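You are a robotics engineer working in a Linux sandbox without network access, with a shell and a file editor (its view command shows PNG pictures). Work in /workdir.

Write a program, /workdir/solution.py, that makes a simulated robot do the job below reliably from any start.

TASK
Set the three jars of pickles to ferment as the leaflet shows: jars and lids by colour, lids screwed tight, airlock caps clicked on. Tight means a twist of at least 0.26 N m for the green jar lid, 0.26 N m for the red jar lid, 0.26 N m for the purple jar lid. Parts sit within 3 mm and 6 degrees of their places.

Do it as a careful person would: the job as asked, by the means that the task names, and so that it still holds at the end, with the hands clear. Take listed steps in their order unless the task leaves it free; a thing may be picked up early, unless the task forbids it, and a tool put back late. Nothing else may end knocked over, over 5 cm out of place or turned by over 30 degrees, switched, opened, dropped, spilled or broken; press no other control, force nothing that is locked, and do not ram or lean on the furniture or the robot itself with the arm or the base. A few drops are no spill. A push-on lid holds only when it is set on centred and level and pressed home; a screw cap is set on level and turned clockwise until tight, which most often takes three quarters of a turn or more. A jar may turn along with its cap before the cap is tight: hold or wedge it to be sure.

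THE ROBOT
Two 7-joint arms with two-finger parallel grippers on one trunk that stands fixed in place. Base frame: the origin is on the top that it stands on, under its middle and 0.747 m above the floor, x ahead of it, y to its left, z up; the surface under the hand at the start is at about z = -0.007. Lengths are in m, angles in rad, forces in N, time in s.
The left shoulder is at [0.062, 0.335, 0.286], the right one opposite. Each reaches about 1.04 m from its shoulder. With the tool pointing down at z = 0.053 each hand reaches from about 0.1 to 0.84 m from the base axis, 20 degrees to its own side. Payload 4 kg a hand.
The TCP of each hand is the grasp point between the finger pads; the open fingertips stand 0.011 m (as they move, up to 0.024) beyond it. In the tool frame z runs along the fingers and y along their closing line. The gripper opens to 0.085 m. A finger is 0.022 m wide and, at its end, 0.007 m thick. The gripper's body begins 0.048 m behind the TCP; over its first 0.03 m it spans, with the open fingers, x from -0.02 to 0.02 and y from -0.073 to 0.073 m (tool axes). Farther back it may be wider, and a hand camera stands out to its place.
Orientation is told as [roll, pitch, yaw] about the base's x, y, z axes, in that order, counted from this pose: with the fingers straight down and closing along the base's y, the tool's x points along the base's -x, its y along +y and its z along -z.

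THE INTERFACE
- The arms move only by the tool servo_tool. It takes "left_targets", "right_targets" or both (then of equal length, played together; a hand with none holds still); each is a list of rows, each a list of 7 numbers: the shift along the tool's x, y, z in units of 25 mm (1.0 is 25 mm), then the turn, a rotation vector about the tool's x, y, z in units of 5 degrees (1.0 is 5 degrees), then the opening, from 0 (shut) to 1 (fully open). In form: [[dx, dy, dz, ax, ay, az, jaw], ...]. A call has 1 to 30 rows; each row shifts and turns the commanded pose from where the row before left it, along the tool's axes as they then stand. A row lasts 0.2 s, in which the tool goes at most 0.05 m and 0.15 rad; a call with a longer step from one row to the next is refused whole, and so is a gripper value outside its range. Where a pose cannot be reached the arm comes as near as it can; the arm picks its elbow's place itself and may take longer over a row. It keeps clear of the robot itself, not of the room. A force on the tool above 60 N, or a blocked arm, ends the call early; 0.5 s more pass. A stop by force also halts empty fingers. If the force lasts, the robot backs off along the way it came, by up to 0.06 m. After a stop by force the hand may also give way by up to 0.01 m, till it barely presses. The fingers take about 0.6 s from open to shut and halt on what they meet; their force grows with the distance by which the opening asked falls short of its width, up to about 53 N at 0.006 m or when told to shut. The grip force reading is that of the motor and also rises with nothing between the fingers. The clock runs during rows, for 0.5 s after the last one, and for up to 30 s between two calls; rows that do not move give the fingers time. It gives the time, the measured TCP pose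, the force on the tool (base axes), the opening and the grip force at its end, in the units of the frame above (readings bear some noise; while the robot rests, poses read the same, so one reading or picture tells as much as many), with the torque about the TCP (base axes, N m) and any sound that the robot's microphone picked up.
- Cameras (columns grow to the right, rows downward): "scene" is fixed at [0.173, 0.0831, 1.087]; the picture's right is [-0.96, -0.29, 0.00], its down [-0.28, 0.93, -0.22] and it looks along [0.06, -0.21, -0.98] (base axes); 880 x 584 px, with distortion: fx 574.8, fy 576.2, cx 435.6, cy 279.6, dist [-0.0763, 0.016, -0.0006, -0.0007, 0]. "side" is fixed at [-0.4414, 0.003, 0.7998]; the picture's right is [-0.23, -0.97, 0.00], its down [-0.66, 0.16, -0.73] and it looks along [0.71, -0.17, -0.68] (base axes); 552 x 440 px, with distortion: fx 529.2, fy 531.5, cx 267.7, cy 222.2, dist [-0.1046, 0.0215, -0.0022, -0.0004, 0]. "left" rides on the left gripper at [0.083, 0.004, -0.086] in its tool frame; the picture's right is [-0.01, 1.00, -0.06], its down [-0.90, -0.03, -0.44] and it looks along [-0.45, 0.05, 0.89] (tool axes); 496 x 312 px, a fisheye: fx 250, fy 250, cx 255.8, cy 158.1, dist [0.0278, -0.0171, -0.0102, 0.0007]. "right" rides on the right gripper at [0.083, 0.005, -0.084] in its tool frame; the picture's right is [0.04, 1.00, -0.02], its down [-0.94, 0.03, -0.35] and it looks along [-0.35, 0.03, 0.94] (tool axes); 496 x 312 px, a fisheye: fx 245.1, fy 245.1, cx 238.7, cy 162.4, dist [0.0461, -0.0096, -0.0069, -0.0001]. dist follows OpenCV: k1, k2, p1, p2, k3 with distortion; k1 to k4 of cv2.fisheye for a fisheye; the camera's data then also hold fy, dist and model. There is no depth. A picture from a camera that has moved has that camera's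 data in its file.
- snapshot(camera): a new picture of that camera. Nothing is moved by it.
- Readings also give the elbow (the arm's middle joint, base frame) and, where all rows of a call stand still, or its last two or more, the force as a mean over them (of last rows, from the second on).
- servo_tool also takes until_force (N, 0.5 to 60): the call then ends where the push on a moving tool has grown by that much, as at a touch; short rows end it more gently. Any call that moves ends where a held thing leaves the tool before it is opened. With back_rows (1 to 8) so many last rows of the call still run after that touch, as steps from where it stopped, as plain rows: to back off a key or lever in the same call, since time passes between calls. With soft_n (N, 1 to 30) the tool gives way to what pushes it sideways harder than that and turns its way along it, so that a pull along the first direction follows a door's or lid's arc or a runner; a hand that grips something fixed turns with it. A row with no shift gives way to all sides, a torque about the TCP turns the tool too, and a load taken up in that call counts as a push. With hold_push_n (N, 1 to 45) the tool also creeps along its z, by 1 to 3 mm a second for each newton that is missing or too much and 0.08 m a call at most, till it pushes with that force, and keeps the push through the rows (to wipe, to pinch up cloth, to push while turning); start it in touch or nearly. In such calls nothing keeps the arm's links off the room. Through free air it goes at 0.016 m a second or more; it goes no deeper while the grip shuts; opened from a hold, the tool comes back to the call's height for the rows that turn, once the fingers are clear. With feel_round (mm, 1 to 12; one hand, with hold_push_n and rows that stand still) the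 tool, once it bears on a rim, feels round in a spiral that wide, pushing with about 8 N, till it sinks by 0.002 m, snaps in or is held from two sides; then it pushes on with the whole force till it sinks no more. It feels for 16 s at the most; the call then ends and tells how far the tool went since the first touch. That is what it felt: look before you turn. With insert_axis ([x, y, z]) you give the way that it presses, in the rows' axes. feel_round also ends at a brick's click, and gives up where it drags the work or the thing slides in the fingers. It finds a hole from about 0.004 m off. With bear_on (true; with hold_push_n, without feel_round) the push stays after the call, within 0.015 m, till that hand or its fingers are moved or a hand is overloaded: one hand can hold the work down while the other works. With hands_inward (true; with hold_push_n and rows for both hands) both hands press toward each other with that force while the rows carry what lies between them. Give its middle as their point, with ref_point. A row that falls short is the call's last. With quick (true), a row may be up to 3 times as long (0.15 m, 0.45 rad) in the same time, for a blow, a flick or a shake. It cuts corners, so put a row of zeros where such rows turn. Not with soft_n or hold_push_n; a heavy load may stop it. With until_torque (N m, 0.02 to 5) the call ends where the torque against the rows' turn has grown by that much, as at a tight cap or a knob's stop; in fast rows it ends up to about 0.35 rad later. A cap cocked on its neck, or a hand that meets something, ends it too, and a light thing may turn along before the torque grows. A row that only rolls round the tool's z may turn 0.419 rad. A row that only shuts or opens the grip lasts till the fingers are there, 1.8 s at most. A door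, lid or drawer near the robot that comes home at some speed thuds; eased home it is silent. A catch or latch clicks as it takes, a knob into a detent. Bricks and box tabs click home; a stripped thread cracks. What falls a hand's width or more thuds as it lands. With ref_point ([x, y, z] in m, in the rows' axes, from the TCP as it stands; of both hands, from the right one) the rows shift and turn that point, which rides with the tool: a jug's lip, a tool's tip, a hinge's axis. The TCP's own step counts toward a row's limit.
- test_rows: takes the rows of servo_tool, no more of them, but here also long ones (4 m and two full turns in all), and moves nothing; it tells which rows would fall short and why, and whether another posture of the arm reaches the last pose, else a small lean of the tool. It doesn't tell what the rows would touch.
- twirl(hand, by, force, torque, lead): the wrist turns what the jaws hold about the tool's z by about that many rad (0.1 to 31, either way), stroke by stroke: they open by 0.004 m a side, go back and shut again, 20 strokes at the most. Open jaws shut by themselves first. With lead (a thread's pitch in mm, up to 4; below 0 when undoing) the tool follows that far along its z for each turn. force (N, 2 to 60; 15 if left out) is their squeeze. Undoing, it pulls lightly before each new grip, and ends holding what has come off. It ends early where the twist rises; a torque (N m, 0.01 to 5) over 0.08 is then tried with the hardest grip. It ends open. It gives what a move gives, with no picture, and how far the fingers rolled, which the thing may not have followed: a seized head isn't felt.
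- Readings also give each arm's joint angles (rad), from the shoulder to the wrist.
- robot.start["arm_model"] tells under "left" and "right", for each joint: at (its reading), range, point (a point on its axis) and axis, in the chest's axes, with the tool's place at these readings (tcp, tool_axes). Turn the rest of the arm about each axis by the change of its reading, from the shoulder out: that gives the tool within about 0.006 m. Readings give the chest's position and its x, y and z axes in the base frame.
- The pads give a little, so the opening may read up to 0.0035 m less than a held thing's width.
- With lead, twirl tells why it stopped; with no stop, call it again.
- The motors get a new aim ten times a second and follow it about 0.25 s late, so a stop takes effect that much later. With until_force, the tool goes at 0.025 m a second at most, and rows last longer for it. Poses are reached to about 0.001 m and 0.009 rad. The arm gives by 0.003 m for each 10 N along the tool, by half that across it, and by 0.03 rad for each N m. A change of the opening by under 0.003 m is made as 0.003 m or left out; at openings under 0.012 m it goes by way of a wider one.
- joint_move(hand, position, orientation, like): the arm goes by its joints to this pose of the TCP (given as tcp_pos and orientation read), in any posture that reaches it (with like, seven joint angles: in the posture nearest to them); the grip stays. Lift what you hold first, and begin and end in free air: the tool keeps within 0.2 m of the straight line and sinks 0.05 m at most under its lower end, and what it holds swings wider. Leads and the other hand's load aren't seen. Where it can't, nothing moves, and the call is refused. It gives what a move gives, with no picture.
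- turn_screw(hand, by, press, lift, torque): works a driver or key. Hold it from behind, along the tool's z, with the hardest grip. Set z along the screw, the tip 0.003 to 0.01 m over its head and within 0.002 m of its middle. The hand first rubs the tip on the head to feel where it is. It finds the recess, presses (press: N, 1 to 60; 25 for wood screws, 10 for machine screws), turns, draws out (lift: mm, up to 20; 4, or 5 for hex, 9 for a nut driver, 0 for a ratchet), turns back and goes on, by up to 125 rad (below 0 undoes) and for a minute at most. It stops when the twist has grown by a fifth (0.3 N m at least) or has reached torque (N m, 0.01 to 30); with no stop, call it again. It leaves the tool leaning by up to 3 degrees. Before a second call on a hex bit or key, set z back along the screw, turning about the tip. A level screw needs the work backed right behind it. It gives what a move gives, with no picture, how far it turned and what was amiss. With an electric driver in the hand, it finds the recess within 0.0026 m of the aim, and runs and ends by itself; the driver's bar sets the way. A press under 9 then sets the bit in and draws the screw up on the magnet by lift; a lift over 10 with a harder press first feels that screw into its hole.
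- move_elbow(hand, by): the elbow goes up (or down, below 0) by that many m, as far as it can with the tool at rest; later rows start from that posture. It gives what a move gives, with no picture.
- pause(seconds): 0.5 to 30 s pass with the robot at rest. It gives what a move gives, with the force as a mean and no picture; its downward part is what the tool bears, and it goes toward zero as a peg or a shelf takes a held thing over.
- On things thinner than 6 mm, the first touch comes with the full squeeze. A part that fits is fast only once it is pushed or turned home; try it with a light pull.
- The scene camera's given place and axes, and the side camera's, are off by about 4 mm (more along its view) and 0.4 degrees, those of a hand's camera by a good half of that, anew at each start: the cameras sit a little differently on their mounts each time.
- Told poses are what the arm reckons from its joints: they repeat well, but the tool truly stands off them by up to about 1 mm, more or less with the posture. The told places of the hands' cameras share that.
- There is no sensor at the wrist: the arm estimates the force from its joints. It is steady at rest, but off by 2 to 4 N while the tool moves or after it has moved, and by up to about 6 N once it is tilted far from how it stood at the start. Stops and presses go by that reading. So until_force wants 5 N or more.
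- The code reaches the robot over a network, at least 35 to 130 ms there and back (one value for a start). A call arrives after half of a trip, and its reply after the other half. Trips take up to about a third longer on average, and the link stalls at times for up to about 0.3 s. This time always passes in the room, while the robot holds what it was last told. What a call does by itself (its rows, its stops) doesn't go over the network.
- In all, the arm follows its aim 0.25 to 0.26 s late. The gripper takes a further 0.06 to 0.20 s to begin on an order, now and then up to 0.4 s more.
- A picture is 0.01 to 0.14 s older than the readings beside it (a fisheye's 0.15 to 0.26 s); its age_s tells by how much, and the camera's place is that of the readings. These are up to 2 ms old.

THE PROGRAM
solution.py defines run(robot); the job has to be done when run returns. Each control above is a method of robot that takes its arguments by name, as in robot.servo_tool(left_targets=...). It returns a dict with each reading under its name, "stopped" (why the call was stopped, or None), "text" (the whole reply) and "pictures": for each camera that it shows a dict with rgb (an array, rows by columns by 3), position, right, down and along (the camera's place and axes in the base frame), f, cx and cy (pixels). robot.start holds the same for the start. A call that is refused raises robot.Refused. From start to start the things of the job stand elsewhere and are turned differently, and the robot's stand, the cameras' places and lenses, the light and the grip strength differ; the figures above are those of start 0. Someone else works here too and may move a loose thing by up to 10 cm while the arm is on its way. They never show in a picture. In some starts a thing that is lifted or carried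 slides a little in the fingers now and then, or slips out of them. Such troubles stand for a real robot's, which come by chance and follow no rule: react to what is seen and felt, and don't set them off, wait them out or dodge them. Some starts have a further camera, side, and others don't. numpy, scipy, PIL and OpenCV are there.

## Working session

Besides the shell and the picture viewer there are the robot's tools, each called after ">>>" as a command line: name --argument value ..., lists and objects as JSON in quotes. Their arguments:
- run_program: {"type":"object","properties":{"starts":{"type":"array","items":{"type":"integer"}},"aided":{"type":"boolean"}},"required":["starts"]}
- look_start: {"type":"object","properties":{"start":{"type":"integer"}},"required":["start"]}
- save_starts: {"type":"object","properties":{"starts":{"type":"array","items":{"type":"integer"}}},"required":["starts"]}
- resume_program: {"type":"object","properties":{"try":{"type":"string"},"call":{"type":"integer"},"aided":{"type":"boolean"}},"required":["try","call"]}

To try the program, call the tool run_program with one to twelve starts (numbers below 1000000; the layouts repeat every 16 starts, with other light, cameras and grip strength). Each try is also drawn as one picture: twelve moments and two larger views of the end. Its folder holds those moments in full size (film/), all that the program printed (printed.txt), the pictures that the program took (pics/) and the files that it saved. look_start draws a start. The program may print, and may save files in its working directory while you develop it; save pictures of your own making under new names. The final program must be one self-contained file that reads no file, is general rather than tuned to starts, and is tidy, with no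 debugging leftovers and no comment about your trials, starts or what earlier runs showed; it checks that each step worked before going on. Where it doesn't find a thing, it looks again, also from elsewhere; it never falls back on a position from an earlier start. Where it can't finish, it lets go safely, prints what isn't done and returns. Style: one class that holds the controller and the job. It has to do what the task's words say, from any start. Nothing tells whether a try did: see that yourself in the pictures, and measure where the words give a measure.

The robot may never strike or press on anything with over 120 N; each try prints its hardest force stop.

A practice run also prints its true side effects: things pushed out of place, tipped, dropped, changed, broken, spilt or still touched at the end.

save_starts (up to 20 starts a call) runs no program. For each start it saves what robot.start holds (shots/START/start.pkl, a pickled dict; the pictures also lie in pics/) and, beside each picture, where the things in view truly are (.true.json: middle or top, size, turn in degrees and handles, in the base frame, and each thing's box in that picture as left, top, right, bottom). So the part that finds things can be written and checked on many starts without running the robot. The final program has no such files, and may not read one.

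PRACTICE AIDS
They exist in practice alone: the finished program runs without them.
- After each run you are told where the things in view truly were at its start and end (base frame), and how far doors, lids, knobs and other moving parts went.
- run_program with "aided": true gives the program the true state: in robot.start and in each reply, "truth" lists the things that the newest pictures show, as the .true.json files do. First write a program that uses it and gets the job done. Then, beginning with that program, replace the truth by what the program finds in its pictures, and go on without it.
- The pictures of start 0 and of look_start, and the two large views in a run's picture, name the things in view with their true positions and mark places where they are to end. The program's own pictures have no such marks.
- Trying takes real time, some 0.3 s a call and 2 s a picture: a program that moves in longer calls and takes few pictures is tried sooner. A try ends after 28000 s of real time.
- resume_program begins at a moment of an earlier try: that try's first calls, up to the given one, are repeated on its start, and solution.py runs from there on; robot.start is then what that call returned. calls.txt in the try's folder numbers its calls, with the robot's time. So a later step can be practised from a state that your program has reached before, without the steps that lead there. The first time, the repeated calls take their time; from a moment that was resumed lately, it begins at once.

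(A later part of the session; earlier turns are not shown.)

View /workdir/v/a.jpg

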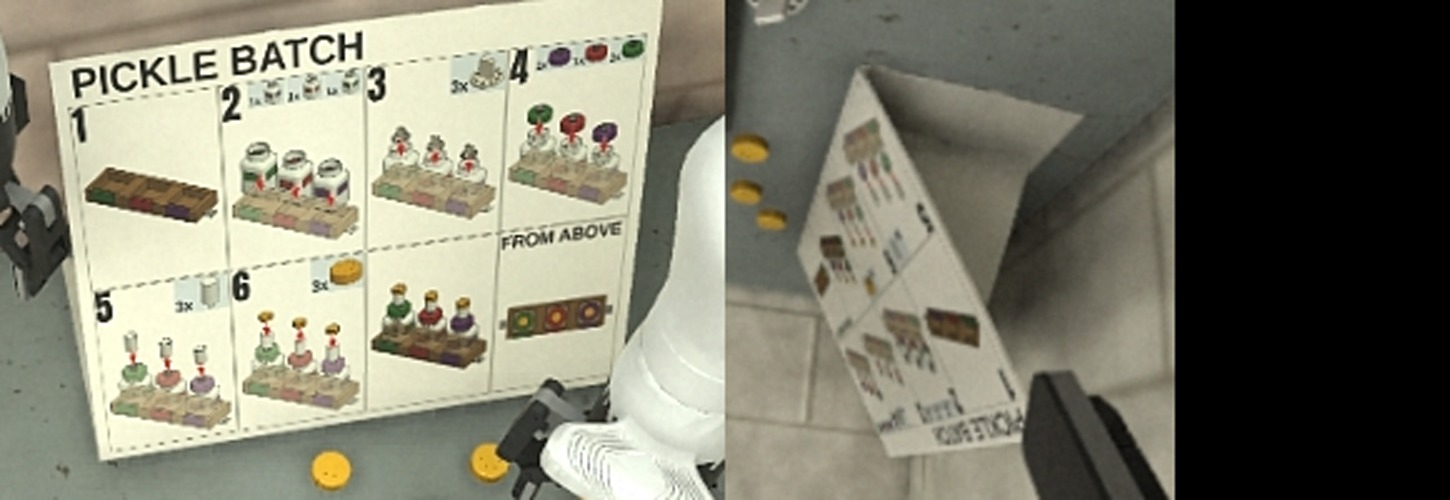

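```bash
cd /workdir && ls && cat build.sh && wc -l src/* && cat src/a_head.py src/b_view.py
```

```text
base.py
base2.py
build.sh
cal0.pkl
cam.py
crates.pkl
e1.py
e2.py
e3.py
kin.py
m1.py
m2.py
meas.py
mont.py
pics
runs
shots
sol.py
solution.py
src
start0
t1.py
t2.py
tr.py
v
cd /workdir; cat src/[a-z]_*.py > sol.py
   63 src/a_head.py
   65 src/b_view.py
  150 src/c_outline.py
   49 src/d_find.py
  327 total
"""Sets three jars of pickles to ferment: jars, presses, lids, airlocks and caps, in that order."""
import itertools
from types import SimpleNamespace as Record

import cv2
import numpy as np
from scipy.spatial.transform import Rotation

X, Y, Z = np.eye(3)
MM = 1e-3
TOOL_DOWN = np.diag([-1.0, 1.0, -1.0])
FULL_OPEN = 0.085
COLOURS = ("green", "red", "purple")

# Shapes of the kit in mm; one common scale is measured on the crate at each start.
CRATE = Record(pitch=102.0, pocket=36.3, length=150.7, width=48.7, top=33.0, floor=8.5, label=30.35, label_edge=40.7)
STAND = Record(length=92.0, width=22.5, top=19.3, lift=6.0)
JAR = Record(half=35.0, corner=8.0, shoulder=78.0, radius=26.0, bore=23.4, top=110.4, filling=79.5)
PRESS = Record(radius=21.1, disc=4.8, top=27.8, tab=10.0, thick=3.0, ring=15.83, hole=2.35)
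LID = Record(radius=29.7, skirt=18.0, top=28.7, grommet=10.7, hole=5.3, rests=9.0, tight=14.3)
AIRLOCK = Record(radius=14.35, stem=14.3, stem_radius=4.6, top=56.3)
CAP = Record(radius=17.3, crown=16.3, top=11.2, seat=8.0)


# ---------------------------------------------------------------- geometry

def turn(vector):
    """Rotation matrices of rotation vectors."""
    vector = np.asarray(vector, float)
    return Rotation.from_rotvec(vector.reshape(-1, 3)).as_matrix().reshape(vector.shape + (3,))


def about(axis, angle):
    return turn(np.multiply.outer(angle, axis))


def rotvec(matrix):
    return Rotation.from_matrix(matrix).as_rotvec()


def length(vector):
    return np.linalg.norm(vector, axis=-1)


def unit(vector):
    return vector / (length(vector)[..., None] + 1e-12)


def heading(vector):
    return np.arctan2(vector[..., 1], vector[..., 0])


def wrap(angle, period=2 * np.pi):
    return (angle + period / 2) % period - period / 2


def grid(*axes):
    return np.stack(np.meshgrid(*axes, indexing="ij"), -1).reshape(-1, len(axes))


def changed(record, **fields):
    return Record(**{**vars(record), **fields})


# ---------------------------------------------------------------- pictures

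TO_TONE = np.array([[0.33, 0.707, 0.408], [0.34, -0.707, 0.408], [0.33, 0.0, -0.816]], np.float32)


def make_view(picture):
    """A picture as log brightness and two log colour ratios, with its camera."""
    u, _, v = np.linalg.svd(np.column_stack([picture["right"], picture["down"], picture["along"]]))
    rgb = cv2.GaussianBlur(np.asarray(picture["rgb"], np.float32), (0, 0), 0.7)
    return Record(p=np.array(picture["position"], float), R=u @ v, tone=np.log(rgb + 14) @ TO_TONE,
                  f=np.array([picture["f"], picture.get("fy", picture["f"])]),
                  centre=np.array([picture["cx"], picture["cy"]]), fisheye=picture.get("model") == "fisheye",
                  dist=np.array(picture.get("dist", np.zeros(5)), float), free=np.ones(rgb.shape[:2], np.float32))


def project(view, points):
    x, y, z = np.moveaxis((points - view.p) @ view.R, -1, 0)
    k = view.dist
    if view.fisheye:
        r = np.hypot(x, y) + 1e-12
        angle = np.arctan2(r, z)
        a2 = np.minimum(angle * angle, 1.7)
        gain = angle * (1 + a2 * (k[0] + a2 * (k[1] + a2 * (k[2] + a2 * k[3])))) / r
        flat = x * gain, y * gain
    else:
        z = np.maximum(z, 0.02)
        x, y = x / z, y / z
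        r2 = np.minimum(x * x + y * y, 2.0)
        gain = 1 + r2 * (k[0] + r2 * (k[1] + r2 * k[4]))
        flat = (x * gain + 2 * k[2] * x * y + k[3] * (r2 + 2 * x * x),
                y * gain + 2 * k[3] * x * y + k[2] * (r2 + 2 * y * y))
    return np.stack(flat, -1) * view.f + view.centre


def sample(image, pixels, border=cv2.BORDER_REPLICATE):
    """Interpolated values of an image at any array of pixel places."""
    flat = np.clip(pixels, -9, 4000).reshape(-1, 2).astype(np.float32)
    block = np.pad(flat, ((0, -len(flat) % 512), (0, 0))).reshape(-1, 512, 2)
    values = cv2.remap(image, block, None, cv2.INTER_LINEAR, borderMode=border)
    return values.reshape((-1,) + image.shape[2:])[:len(flat)].reshape(pixels.shape[:-1] + image.shape[2:])


def in_sight(view, pixels):
    return sample(view.free, pixels, cv2.BORDER_CONSTANT) > 0.99


def hide(view, points):
    """Marks what lies behind the hull of these points as unseen."""
    hull = cv2.convexHull(np.clip(project(view, points), -4000, 4000).round().astype(np.int32))
    cv2.fillConvexPoly(view.free, hull, 0.0)
    cv2.polylines(view.free, [hull], True, 0.0, 4)


def level_plane(centre, reach, step, yaw=0.0):
    """A square grid of points on the level plane through centre."""
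    ticks = np.arange(-round(reach / step), round(reach / step) + 1) * step
    return centre + grid(ticks, ticks, [0.0]).reshape(len(ticks), -1, 3) @ about(Z, yaw).T


def table_tone(view):
    pixels = project(view, level_plane(np.array([0.35, -0.1, 0.0]), 0.36, 0.012))
    seen = in_sight(view, pixels)
    return np.median(sample(view.tone, pixels)[seen] if seen.sum() > 100 else view.tone[view.free > 0], axis=0)
```

```bash
cd /workdir && cat src/c_outline.py src/d_find.py t1.py
```

```text
# ---------------------------------------------------------------- outlines
# An outline has one row for each point: its place (mm), the edge's direction, and how the tone is
# to rise from the edge's right to its left as seen (zeros where any change will do).

ANY, BRIGHT, DARK = np.zeros(3), X, -X
HUES = {"green": np.array([0, -0.84, 0.54]), "red": np.array([0, 0.88, 0.47]),
        "purple": np.array([0, 0.55, -0.83]), "yellow": np.array([0, 0.3, 0.95])}


def line(a, b, count=8, step=ANY, margin=0.1):
    a, b = np.array(a, float), np.array(b, float)
    points = a + np.linspace(margin, 1 - margin, count)[:, None] * (b - a)
    return np.hstack([points, np.tile(np.r_[unit(b - a), step], (count, 1))])


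def frame(x, y, z, count=8, step=ANY, shift=0.0):
    corners = [(shift - x, -y, z), (shift + x, -y, z), (shift + x, y, z), (shift - x, y, z)]
    return np.vstack([line(corners[i - 1], corners[i], count, step) for i in range(4)])


def circle(radius, z, count=40, step=ANY):
    angle = np.arange(count) * 2 * np.pi / count
    c, s = np.cos(angle), np.sin(angle)
    return np.c_[radius * c, radius * s, np.full(count, z), -s, c, 0 * c, np.tile(step, (count, 1))]


def crate_outline(thing, eye):
    c = CRATE
    rim = frame(c.length, c.width, c.top, 16)
    rows = [rim[np.cross(rim[:, 3:6], eye - rim[:, :3])[:, 2] > -10]]
    for x in (-c.pitch, 0.0, c.pitch):
        rows.append(frame(c.pocket, c.pocket, c.top, 10, DARK, x))
        rows.append(line((x - c.label, -c.label_edge, c.top), (x + c.label, -c.label_edge, c.top)))
        rows += [line((x + end, -c.label_edge, c.top), (x + end, -c.width, c.top), 3, margin=0.3)
                 for end in (-c.label, c.label)]
    return np.vstack(rows)


OUTLINES = {"crate": crate_outline}


def outline(thing, view):
    """The edges of a thing that this camera can see, in the thing's own axes."""
    return OUTLINES[thing.kind](thing, (view.p - thing.p) @ thing.R / (thing.scale * MM))


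def placed(thing, points):
    return thing.p + (np.asarray(points, float) * thing.scale * MM) @ thing.R.T


def edge_frames(view, points, directions):
    """Pixel places of edge points, with the unit steps along the edge and to its left."""
    pixels = project(view, points)
    along = unit(project(view, points + 1e-4 * directions) - pixels)
    return pixels, along, along[..., ::-1] * [1, -1]


def edge_strength(rise, steps):
    return np.where(steps.any(-1), (rise * steps).sum(-1), length(rise * [0.7, 1, 1]))


def best_pose(views, thing, places, axes, span=1.2):
    """Of many poses of a thing, the one whose outline meets the most edges."""
    scores = np.zeros(len(places))
    for view in views:
        rows = outline(thing, view)
        rows = rows[::1 + len(rows) // 150]
        for part in np.array_split(np.arange(len(places)), 1 + len(places) // 1500):
            flipped = np.swapaxes(axes[part], 1, 2)
            pixels, _, left = edge_frames(view, places[part, None] + rows[:, :3] * thing.scale * MM @ flipped,
                                          rows[:, 3:6] @ flipped)
            rise = sample(view.tone, pixels + span * left) - sample(view.tone, pixels - span * left)
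            met = np.tanh(edge_strength(rise, rows[:, 6:]) / 0.12)
            scores[part] += np.where(in_sight(view, pixels), met, 0.2).mean(1) / len(views)
    best = scores.argmax()
    return changed(thing, p=places[best], R=axes[best], score=scores[best])


def search_level(views, thing, reach, step, yaws=(0.0,), span=1.2):
    """The best pose among level shifts and turns of a thing."""
    ticks = np.arange(-round(reach / step), round(reach / step) + 1) * step
    tries = grid(ticks, ticks, [0.0], yaws)
    return best_pose(views, thing, thing.p + tries[:, :3], about(Z, tries[:, 3]) @ thing.R, span)


def nearest_edges(view, thing, rows, width):
    """For each outline point the strongest edge within width pixels across it, and its weight."""
    pixels, along, left = edge_frames(view, placed(thing, rows[:, :3]), rows[:, 3:6] @ thing.R.T)
    offsets = np.arange(-width - 1, width + 1.1, 0.25)
    across = pixels[:, None] + offsets[:, None] * left[:, None]
    profile = sum(sample(view.tone, across + k * along[:, None]) for k in (-1, 0, 1)) / 3
    strength = edge_strength(profile[:, 8:] - profile[:, :-8], rows[:, None, 6:])
    offsets = offsets[4:-4]
    peaks = (strength[:, 1:-1] >= strength[:, 2:]) & (strength[:, 1:-1] > strength[:, :-2])
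    rated = np.where(peaks, strength[:, 1:-1], 0) * (1 - 0.4 * (offsets[1:-1] / width) ** 2)
    near = np.abs(offsets - offsets[1 + rated.argmax(1), None]) < 1.1
    height = np.take_along_axis(strength, 1 + rated.argmax(1)[:, None], 1)
    mass = near * np.maximum(strength - 0.8 * height, 0) + 1e-9
    offset = (mass * offsets).sum(1) / mass.sum(1)
    seen = in_sight(view, pixels - 2 * left) & in_sight(view, pixels + 2 * left)
    weight = np.clip((rated.max(1) - 0.012) / 0.04, 0, 1) * seen
    return Record(rows=rows, pixels=pixels + offset[:, None] * left, left=left, weight=weight, seen=seen)


def remounted(view, mount):
    """A hand camera's view with its place and axes put right by mount (tool axes)."""
    if not mount.any():
        return view
    return changed(view, p=view.p + view.tool_R @ mount[:3], R=turn(view.tool_R @ mount[3:]) @ view.R)


def nudged(thing, step):
    return changed(thing, p=thing.p + thing.R @ step[:3], R=thing.R @ turn(step[3:6]), scale=thing.scale + step[6])


def fit(views, thing, slack, mount_slack=(0.0,) * 6, fixed=(), widths=(5, 3, 2, 2)):
    """Moves a thing's outline onto the edges in the views.

    slack bounds the shift, turn (own axes) and scale of the thing, mount_slack the error of the
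    camera's mount; fixed lists (view, thing) pairs whose pose is known. The result tells in
    support how much of the outline met an edge, and in seen how much of it was in sight.
    """
    slack = np.r_[slack, mount_slack]
    loose = np.flatnonzero(slack)
    state = np.zeros(13)

    def pairs(at):
        moved = nudged(thing, at)
        return [(remounted(v, at[7:]), t) for v, t in [(v, moved) for v in views] + list(fixed)]

    def misses(at):
        return np.concatenate([((project(v, placed(t, e.rows[:, :3])) - e.pixels) * e.left).sum(1)
                               for (v, t), e in zip(pairs(at), edges)])

    for width in widths:
        edges = [nearest_edges(v, t, outline(t, v), width) for v, t in pairs(state)]
        found = np.concatenate([e.weight for e in edges])
        miss = misses(state)
        slope = np.column_stack([(misses(state + 1e-5 * np.eye(13)[i]) - miss) / 1e-5 for i in loose])
        for spread in (width / 2, width / 3, width / 4):
            weighted = slope.T * (found / (1 + (miss / spread) ** 2))
            prior = slack[loose] ** -2.0
            step = -np.linalg.solve(weighted @ slope + np.diag(prior), weighted @ miss + prior * state[loose])
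            state[loose] += step
            miss = miss + slope @ step
    seen = np.concatenate([e.seen for e in edges[:len(views)]])
    met = (found * np.clip(2 - np.abs(miss) / 0.7, 0, 1))[:len(seen)]
    return changed(nudged(thing, state), mount=state[7:], support=met.sum() / max(seen.sum(), 1), seen=seen.mean())


# ---------------------------------------------------------------- finding things

def wooden_blocks(view, shape, scale, table):
    """Places where a long wooden block of this shape may stand, best first."""
    step, found = 0.004, []
    grey = table_tone(view)
    long, wide = (round(half * scale * MM / step) for half in (shape.length, shape.width))
    for yaw in np.radians(np.arange(0, 180, 5)):
        plane = level_plane(np.array([0.5, -0.15, table + 0.7 * shape.top * MM]), 0.56, step, yaw)
        pixels = project(view, plane)
        seen = in_sight(view, pixels)
        warm = np.clip((sample(view.tone, pixels) - grey) @ [0, 0.65, 0.75] / 0.22, 0, 1)
        warm = np.where(seen, warm, 0.45).astype(np.float32)
        inside = cv2.blur(warm, (2 * wide - 1, 2 * long - 1))
        side, end = cv2.blur(warm, (3, 2 * long - 1)), cv2.blur(warm, (2 * wide - 1, 3))
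        score = (inside - 0.7 * np.maximum(np.roll(side, wide + 3, 1), np.roll(side, -wide - 3, 1))
                 - 0.15 * (np.roll(end, long + 3, 0) + np.roll(end, -long - 3, 0)))
        at = np.unravel_index(score.argmax(), score.shape)
        found.append(Record(p=np.r_[plane[at][:2], table], R=about(Z, yaw), scale=scale, score=score[at]))
    return sorted(found, key=lambda block: -block.score)


def label_colours(view, crate):
    """The colours of the crate's three labels along its length, and how plainly they show."""
    c = CRATE

    def tones(centres, half):
        points = grid(centres, np.linspace(-half, half, 7), [c.top])
        points = np.c_[points[:, 0] + points[:, 1], np.full(len(points), -(c.label_edge + c.width) / 2), points[:, 2]]
        return np.median(sample(view.tone, project(view, placed(crate, points))).reshape(-1, 7, 3), axis=1)

    labels = tones([-c.pitch, 0, c.pitch], 0.7 * c.label)
    labels -= labels.mean(0)
    return max((min(tone @ HUES[colour] for tone, colour in zip(labels, order)), order)
               for order in itertools.permutations(COLOURS))


def find_crate(view):
    block = changed(wooden_blocks(view, CRATE, 0.96, -0.005)[0], kind="crate")
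    tries = [search_level([view], changed(block, scale=scale), 0.014, 0.002, np.radians(np.arange(-4, 5)))
             for scale in (0.88, 0.92, 0.96, 1.0, 1.04)]
    crate = max(tries, key=lambda one: one.score)
    crate = max((changed(crate, R=about(Z, flip) @ crate.R) for flip in (0.0, np.pi)),
                key=lambda one: label_colours(view, one))
    crate = fit([view], crate, [0.003, 0.003, 0, 0, 0, 0.02, 0.02], widths=(2, 1.5, 1.5))
    plain, crate.colours = label_colours(view, crate)
    return changed(crate, plain=plain)

from sol import *; from tr import truth; from mont import mont
import pickle,glob,time
np.set_printoptions(precision=3,suppress=True,linewidth=150)
out={}
for i in list(range(32))+[33,40]:
    d=pickle.load(open(f'shots/{i}/start.pkl','rb'));v=make_view(d['pictures']['scene']);t=time.time()
    c=find_crate(v);out[i]=c
    lf=[((np.array(t['centre'])-c.p)@c.R,round(t['yaw']-np.degrees(heading(c.R[:,0]))),t['size'][0]) for t in truth(i) if 'leaflet' in t['name']]
    print(i,c.p[:2],round(np.degrees(heading(c.R[:,0])),1),np.array([c.scale,c.score,c.support,c.plain]),''.join(x[0] for x in c.colours),round(time.time()-t,1),*(lf[0] if lf and i<16 else ''))
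pickle.dump(out,open('crates.pkl','wb'))
```

```bash
cd /workdir && cat base.py kin.py base2.py e3.py tr.py cam.py mont.py
```

```text
import numpy as np, cv2, time, pickle
from scipy.spatial.transform import Rotation as Rot
R0=np.diag([-1.,1.,-1.])
def Rof(o): return Rot.from_euler('xyz',o).as_matrix()@R0
def Rz(a): return Rot.from_euler('z',a).as_matrix()
class B:
    def __init__(s,robot):
        s.r=robot; s.last=robot.start; s.jaw={'left':1.,'right':1.}; s.log=[]
    def pose(s,h): return np.array(s.last[h+'_tcp_pos']),Rof(s.last[h+'_orientation'])
    def rows(s,h,p,R,jaw=None,step=0.04,astep=0.14,frm=None):
        p0,Ra=frm or s.pose(h)
        if jaw is not None: s.jaw[h]=jaw
        rv=Rot.from_matrix(Ra.T@R).as_rotvec()
        n=int(max(1,np.ceil(np.linalg.norm(p-p0)/step),np.ceil(np.linalg.norm(rv)/astep)))
        out=[];Rc=Ra
        for i in range(n):
            d=Rc.T@((p-p0)/n)
            out.append([*(d/0.025),*np.degrees(rv/n)/5,s.jaw[h]]); Rc=Rc@Rot.from_rotvec(rv/n).as_matrix()
        return [[float(x) for x in r] for r in out]
    def go(s,h,p,R=None,jaw=None,step=0.04,astep=0.14,**kw):
        if R is None: R=s.pose(h)[1]
        p=np.array(p,float)
        rows=s.rows(h,p,R,jaw,step,astep)
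        for i in range(0,len(rows),30):
            s.last=s.r.servo_tool(**{h+'_targets':rows[i:i+30]},**kw)
            if s.last['stopped']: break
        q,Q=s.pose(h)
        print('go',h,np.round(p,4),'err',np.round((q-p)*1e3,1),np.round(np.degrees(Rot.from_matrix(Q@R.T).as_rotvec()),1),'F',s.last[h+'_wrist_force'],'w',s.last[h+'_grip_width'],s.last['stopped'],'t',s.last['t'])
        return s.last
    def snap(s,c,tag=''):
        r=s.r.snapshot(camera=c); s.lastsnap=r
        s.log.append((tag,c,r,{k:v for k,v in s.last.items() if k!='pictures'})); return r['pictures'][c]
    def save(s): pickle.dump(s.log,open('log.pkl','wb'))
import numpy as np
from scipy.spatial.transform import Rotation as Rot
import cv2
def rod(v): return cv2.Rodrigues(np.asarray(v,float))[0]
def logm(R): return Rot.from_matrix(R).as_rotvec()
class Arm:
    def __init__(s,start,h):
        m=start['arm_model'][h]; C=np.array(start['chest axes']).T; o=np.array(start['chest position'])
        s.q0=np.array(m['at']); s.lim=np.array(m['range']); s.pt=np.array(m['point'])@C.T+o; s.ax=np.array(m['axis'])@C.T
        s.ax/=np.linalg.norm(s.ax,axis=1)[:,None]
        s.tcp=C@m['tcp']+o; s.R=C@np.array(m['tool_axes']).T
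    def fk(s,q):
        R=np.eye(3);t=np.zeros(3);P=[];A=[]
        for i in range(7):
            P.append(R@s.pt[i]+t);A.append(R@s.ax[i])
            Q=rod(s.ax[i]*(q[i]-s.q0[i])); t=t+R@(s.pt[i]-Q@s.pt[i]);R=R@Q
        return R@s.tcp+t,R@s.R,np.array(P),np.array(A)
    def ik(s,q,p,R,W=np.ones(7),it=6):
        q=np.array(q,float)
        for _ in range(it):
            a,Ra,P,A=s.fk(q); e=np.r_[p-a,logm(R@Ra.T)]
            J=np.r_[np.cross(A,a-P).T,A.T]
            q+=W*(J.T@np.linalg.solve((J*W)@J.T+1e-5*np.eye(6),e))
        return q
def RR(yaw,pitch=0): return Rz(np.radians(yaw))@Rot.from_euler('y',np.radians(-pitch)).as_matrix()@R0
def Ry(a): return Rot.from_euler('y',a).as_matrix()
def posture(A,p,R,psi=0):
    t0,Rt,P,ax=A.fk(np.zeros(7)); sg=np.array([np.sign(ax[i,2 if i%2==0 else 1]) for i in range(7)])
    S=np.r_[P[0,:2],P[1,2]];l1=P[3,2]-P[1,2];l2=P[5,2]-P[3,2];W=p-(t0[2]-P[5,2])*R[:,2]
    d=np.linalg.norm(W-S);n=(W-S)/d;up=np.array([0,0,1])-n*n[2];up/=np.linalg.norm(up);up=rod(n*psi)@up
    a=min(l1,(l1*l1-l2*l2+d*d)/(2*d));e=n*a+up*np.sqrt(l1*l1-a*a)
    s=1 if e[:2]@n[:2]>0 else -1
    q1=np.arctan2(s*e[1],s*e[0]);q2=s*np.arccos(e[2]/l1);M=Rz(q1)@Ry(q2);f=M.T@(W-S-e)
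    q3=np.arctan2(f[1],f[0]);q4=np.arctan2(np.hypot(f[0],f[1]),f[2]);M=(M@Rz(q3)@Ry(q4)).T@R@Rt.T
    q=sg*[q1,q2,q3,q4,np.arctan2(M[1,2],M[0,2]),np.arccos(M[2,2]),np.arctan2(M[2,1],-M[2,0])]
    return A.ik(q,p,R)
class C(B):
    def __init__(s,robot):
        B.__init__(s,robot); s.A={h:Arm(robot.start,h) for h in('left','right')} if 'arm_model' in robot.start else None; s.h='right'; s.cmd={h:s.pose(h) for h in('left','right')}
    def show(s,tag):
        l=s.last;h=s.h;q,Q=s.pose(h);p,R=s.cmd[h]
        ex=[x for x in l['text'].split('\n') if not x.startswith(('t:','left_','right_','chest')) and 'allow a turn' not in x]
        print(f"{tag} t{l['t']} z{q[2]*1e3:.1f} e",*np.round((q-p)*1e3,1),'a',*np.round(np.degrees(logm(Q@R.T)),1),'F',*l[h+'_wrist_force'],'T',*l[h+'_wrist_torque'],'w',l[h+'_grip_width'],l[h+'_grip_force'],*[e.split(';')[0][:150] if 'commanded pose' in e else e for e in ex],*[k for k in l if 'sound' in k])
    def jm(s,p,R,psi=0):
        p=np.array(p,float);q=posture(s.A[s.h],p,R,psi)
        s.last=s.r.joint_move(hand=s.h,position=p.tolist(),orientation=Rot.from_matrix(R@R0).as_euler('xyz').tolist(),like=q.tolist());s.cmd[s.h]=(p,R)
        s.show('jm '+str(np.round(q-s.last[s.h+'_joint angles'],2)))
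    def mv(s,p=None,R=None,jaw=None,step=.04,astep=.14,tag='',dz=0,hold=0,**kw):
        h=s.h;p=np.array(s.cmd[h][0] if p is None else p,float)+[0,0,dz];R=s.cmd[h][1] if R is None else R
        rows=s.rows(h,p,R,jaw,step,astep,s.cmd[h]);rows+=[[0]*6+[s.jaw[h]]]*hold
        for i in range(0,len(rows),30):
            s.last=s.r.servo_tool(**{h+'_targets':rows[i:i+30]},**kw)
            if s.last['stopped']: break
        s.cmd[h]=(p,R)
        if tag or s.last['stopped'] or 'reach' in s.last['text']: s.show(tag)
        if s.last['stopped'] or 'reach' in s.last['text']: s.cmd[h]=s.pose(h)
    def truth(s,name,near=None):
        s.snap(s.h,name);T=[t for t in s.lastsnap['truth'] if t['name']==name]
        near=s.pose(s.h)[0] if near is None else near
        T.sort(key=lambda t:np.linalg.norm(np.array(t['centre'])-near))
        print('   truth',{k:v for k,v in T[0].items() if k not in('box','size')} if T else None); return T[0] if T else None
def run(robot):
    b=C(robot);mv=b.mv
    b.go('left',[0.28,0.33,0.33])
    a=np.radians(-51.92);pk=np.array([.3685,-.1345])+.102*np.array([np.cos(a),np.sin(a)])
    Y=128.08
    b.jm([.253,.053,.16],RR(180));mv([.253,.053,.102],tag='at');mv(jaw=0,tag='grip')
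    mv(dz=.06,tag='up',hold=3);b.truth('cabbage pickle jar')
    mv([*pk,.16],RR(Y),tag='over');b.truth('cabbage pickle jar');mv([*pk,.142],tag='low')
    mv([*pk,.098],until_force=8,tag='in');mv(tag='rest');mv(jaw=1,tag='open');mv([*pk,.17],tag='up');b.truth('cabbage pickle jar')
    mv([.266,-.176,.15],RR(147),jaw=.25);mv([.266,-.176,.029],tag='at');mv(jaw=0,tag='grip');mv(dz=.14);b.truth('pickle press')
    mv([*pk,.16],tag='over');b.truth('pickle press');mv([*pk,.09],until_force=6,tag='in');mv(tag='rest');b.truth('pickle press');mv(jaw=.16,tag='open');mv([*pk,.17],tag='up');b.truth('pickle press')
    mv([.411,-.451,.15],RR(170),jaw=.9);mv([.411,-.451,.015],tag='at');mv(jaw=0,tag='grip');mv(dz=.15);b.truth('purple jar lid')
    mv([*pk,.16],RR(260),tag='over');b.truth('purple jar lid');mv([*pk,.10],until_force=6,tag='on');mv(tag='rest');b.truth('purple jar lid')
    for i in range(4):
        b.last=robot.twirl(hand='right',by=10,force=25,torque=.4,lead=3);b.show('twirl');b.cmd['right']=b.pose('right');b.jaw['right']=b.last['right_grip_width']/.085;b.truth('purple jar lid')
        print([k for k in b.last if not k.startswith(('left_','right_'))])
        if i==1: break
    mv(jaw=1);mv([*pk,.2])
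    b.jm([.511,-.508,.2],RR(170));mv([.511,-.508,.05],jaw=.6,tag='at');mv(jaw=0,tag='grip');mv(dz=.16);mv([*pk,.21],tag='over');b.truth('airlock')
    mv([*pk,.15],until_force=6,tag='in');mv(tag='rest');b.truth('airlock')
    for i in range(10): 
        mv(dz=-.002,tag='push')
        if b.last['right_wrist_force'][2]>38: break
    b.truth('airlock');mv(b.pose('right')[0],tag='ease');mv(jaw=.6);mv([*pk,.23]);b.truth('airlock')
    mv([.6,-.295,.23]);mv([.6,-.295,.018],jaw=.6,tag='at');mv(jaw=0,tag='grip');mv(dz=.2);mv([*pk,.22],tag='over');b.truth('airlock cap')
    mv([*pk,.16],until_force=6,tag='on');mv(tag='rest');b.truth('airlock cap')
    for i in range(10): 
        mv(dz=-.002,tag='push')
        if b.last['right_wrist_force'][2]>38: break
    b.truth('airlock cap');mv(b.pose('right')[0],tag='ease');mv(jaw=.6);mv([*pk,.24]);b.truth('airlock cap')
    b.save()
import json,os,glob
def truth(i):
    out={}
    for p in glob.glob(f'shots/{i}/pics/000_*.true.json'):
        for t in json.load(open(p))['things']:
            out[(t['name'],tuple(t['centre']))]=t
    return list(out.values())
import numpy as np, cv2
class Cam:
    def __init__(s,d):
        s.d=d; s.p=np.array(d['position'],float)
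        M=np.array([d['right'],d['down'],d['along']],float).T
        u,_,v=np.linalg.svd(M); s.R=u@v
        s.f=np.array([d['f'],d.get('fy',d['f'])]); s.c=np.array([d['cx'],d['cy']]); s.k=np.array(d.get('dist',[0]*5),float); s.fish=d.get('model')=='fisheye'; s.rgb=d.get('rgb')
    def proj(s,P):
        q=(np.asarray(P,float)-s.p)@s.R; k=s.k
        if s.fish:
            r=np.hypot(q[...,0],q[...,1])+1e-12; t=np.arctan2(r,q[...,2]); t2=t*t
            g=t*(1+t2*(k[0]+t2*(k[1]+t2*(k[2]+t2*k[3]))))/r
            xy=q[...,:2]*g[...,None]
        else:
            x=q[...,0]/q[...,2];y=q[...,1]/q[...,2];r2=x*x+y*y;g=1+r2*(k[0]+r2*(k[1]+r2*k[4]))
            xy=np.stack([x*g+2*k[2]*x*y+k[3]*(r2+2*x*x),y*g+k[2]*(r2+2*y*y)+2*k[3]*x*y],-1)
        return xy*s.f+s.c
    def ray(s,uv):
        uv=np.asarray(uv,float); K=np.array([[s.f[0],0,s.c[0]],[0,s.f[1],s.c[1]],[0,0,1]])
        pts=uv.reshape(-1,1,2)
        xy=(cv2.fisheye.undistortPoints(pts,K,s.k) if s.fish else cv2.undistortPoints(pts,K,s.k)).reshape(-1,2)
        d=np.c_[xy,np.ones(len(xy))]@s.R.T
        return (d/np.linalg.norm(d,axis=1)[:,None]).reshape(uv.shape[:-1]+(3,))
    def onz(s,uv,z):
        d=s.ray(uv); return s.p+d*((z-s.p[2])/d[...,2])[...,None]
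    def ortho(s,z,x0,x1,y0,y1,res):
        X,Y=np.meshgrid(np.arange(x0,x1,res),np.arange(y1,y0,-res))
        uv=s.proj(np.stack([X,Y,np.full_like(X,z)],-1)).astype(np.float32)
        return cv2.remap(s.rgb,uv[...,0],uv[...,1],cv2.INTER_LINEAR)
import sys,cv2,numpy as np,glob
def mont(ims,cols,scale=1.,out='v/a.jpg'):
    h=max(i.shape[0] for i in ims);w=max(i.shape[1] for i in ims)
    ims=[cv2.copyMakeBorder(i,0,h-i.shape[0],0,w-i.shape[1],0) for i in ims]
    while len(ims)%cols: ims.append(np.zeros_like(ims[0]))
    m=np.vstack([np.hstack(ims[i:i+cols]) for i in range(0,len(ims),cols)])
    if scale!=1: m=cv2.resize(m,None,fx=scale,fy=scale,interpolation=cv2.INTER_CUBIC if scale>1 else cv2.INTER_AREA)
    cv2.imwrite(out,m,[cv2.IMWRITE_JPEG_QUALITY,92])
if __name__=='__main__':
    mont([cv2.imread(f) for f in sys.argv[3:]],int(sys.argv[1]),float(sys.argv[2]))
```

View /workdir/start0/pics/000_scene.png

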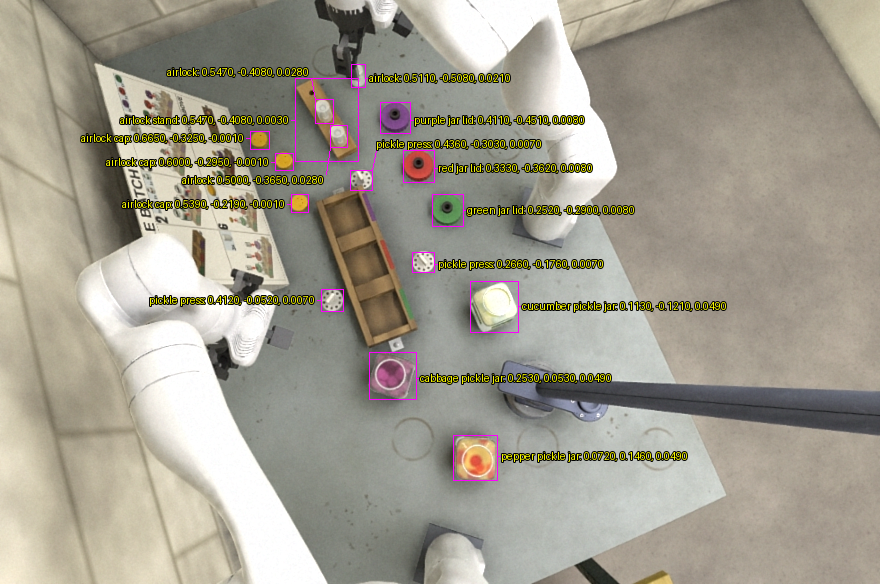

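```bash
cd /workdir && ls shots/0 shots/0/pics && python3 mont.py 4 0.5 $(for i in 0 1 2 3 4 5 6 7 8 9 10 11 12 13 14 15; do echo shots/$i/pics/000_scene.png; done) && cat shots/0/pics/000_scene.true.json | head -c 2500
```

```text
shots/0:
pics
start.pkl

shots/0/pics:
000_left.json
000_left.png
000_left.true.json
000_right.json
000_right.png
000_right.true.json
000_scene.json
000_scene.png
000_scene.true.json
000_side.json
000_side.png
000_side.true.json
{"time_s": 0.0, "things": [{"name": "cucumber pickle jar", "centre": [0.113, -0.121, 0.049], "size": [0.07, 0.07, 0.11], "yaw": 129.0, "tilt": 0, "foot_top_z": [-0.007, 0.104], "box": [470, 281, 518, 332]}, {"name": "pickle press", "centre": [0.412, -0.052, 0.007], "size": [0.043, 0.043, 0.028], "yaw": -110.0, "tilt": 0, "foot_top_z": [-0.007, 0.021], "box": [321, 289, 343, 311]}, {"name": "airlock", "centre": [0.5, -0.365, 0.028], "size": [0.029, 0.029, 0.056], "yaw": -67.0, "tilt": 0, "foot_top_z": [-0.001, 0.056], "box": [330, 125, 347, 147]}, {"name": "pepper pickle jar", "centre": [0.072, 0.146, 0.049], "size": [0.07, 0.07, 0.11], "yaw": 14.0, "tilt": 0, "foot_top_z": [-0.007, 0.104], "box": [453, 435, 497, 480]}, {"name": "pickle press", "centre": [0.266, -0.176, 0.007], "size": [0.043, 0.043, 0.028], "yaw": -33.0, "tilt": 0, "foot_top_z": [-0.007, 0.021], "box": [412, 252, 434, 272]}, {"name": "airlock", "centre": [0.547, -0.408, 0.028], "size": [0.029, 0.029, 0.056], "yaw": 99.0, "tilt": 0, "foot_top_z": [-0.001, 0.056], "box": [315, 99, 333, 123]}, {"name": "cabbage pickle jar", "centre": [0.253, 0.053, 0.049], "size": [0.07, 0.07, 0.11], "yaw": -90.0, "tilt": 0, "foot_top_z": [-0.007, 0.104], "box": [369, 352, 416, 399]}, {"name": "pickle press", "centre": [0.436, -0.303, 0.007], "size": [0.043, 0.043, 0.028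], "yaw": -44.0, "tilt": 0, "foot_top_z": [-0.007, 0.021], "box": [350, 170, 372, 190]}, {"name": "airlock", "centre": [0.511, -0.508, 0.021], "size": [0.029, 0.029, 0.056], "yaw": 173.0, "tilt": 0, "foot_top_z": [-0.007, 0.05], "box": [351, 64, 365, 87]}, {"name": "green jar lid", "centre": [0.252, -0.29, 0.008], "size": [0.061, 0.061, 0.029], "yaw": 140.0, "tilt": 0, "foot_top_z": [-0.007, 0.022], "box": [432, 194, 463, 226]}, {"name": "airlock cap", "centre": [0.539, -0.219, -0.001], "size": [0.036, 0.034, 0.011], "yaw": -54.0, "tilt": 0, "foot_top_z": [-0.007, 0.005], "box": [291, 194, 308, 212]}, {"name": "red jar lid", "centre": [0.333, -0.362, 0.008], "size": [0.061, 0.061, 0.029], "yaw": -57.0, "tilt": 0, "foot_top_z": [-0.007, 0.022], "box": [403, 150, 434, 182]}, {"name": "airlock cap", "centre": [0.6, -0.295, -0.001], "size": [0.036, 0.034, 0.011], "yaw": 142.0, "tilt": 0, "foot_top_z": [-0.007, 0.005], "box": [275, 153, 293, 170]}, {"name": "purple jar lid", "centre": [0.411, -0.451, 0.008], "size": [0.061, 0.061, 0.029], "yaw": 48.0, "tilt": 0, "foot_top_z": [-0.007, 0.022], "box": [380, 102, 410, 133]}, {"name": "airlock cap", "c
```

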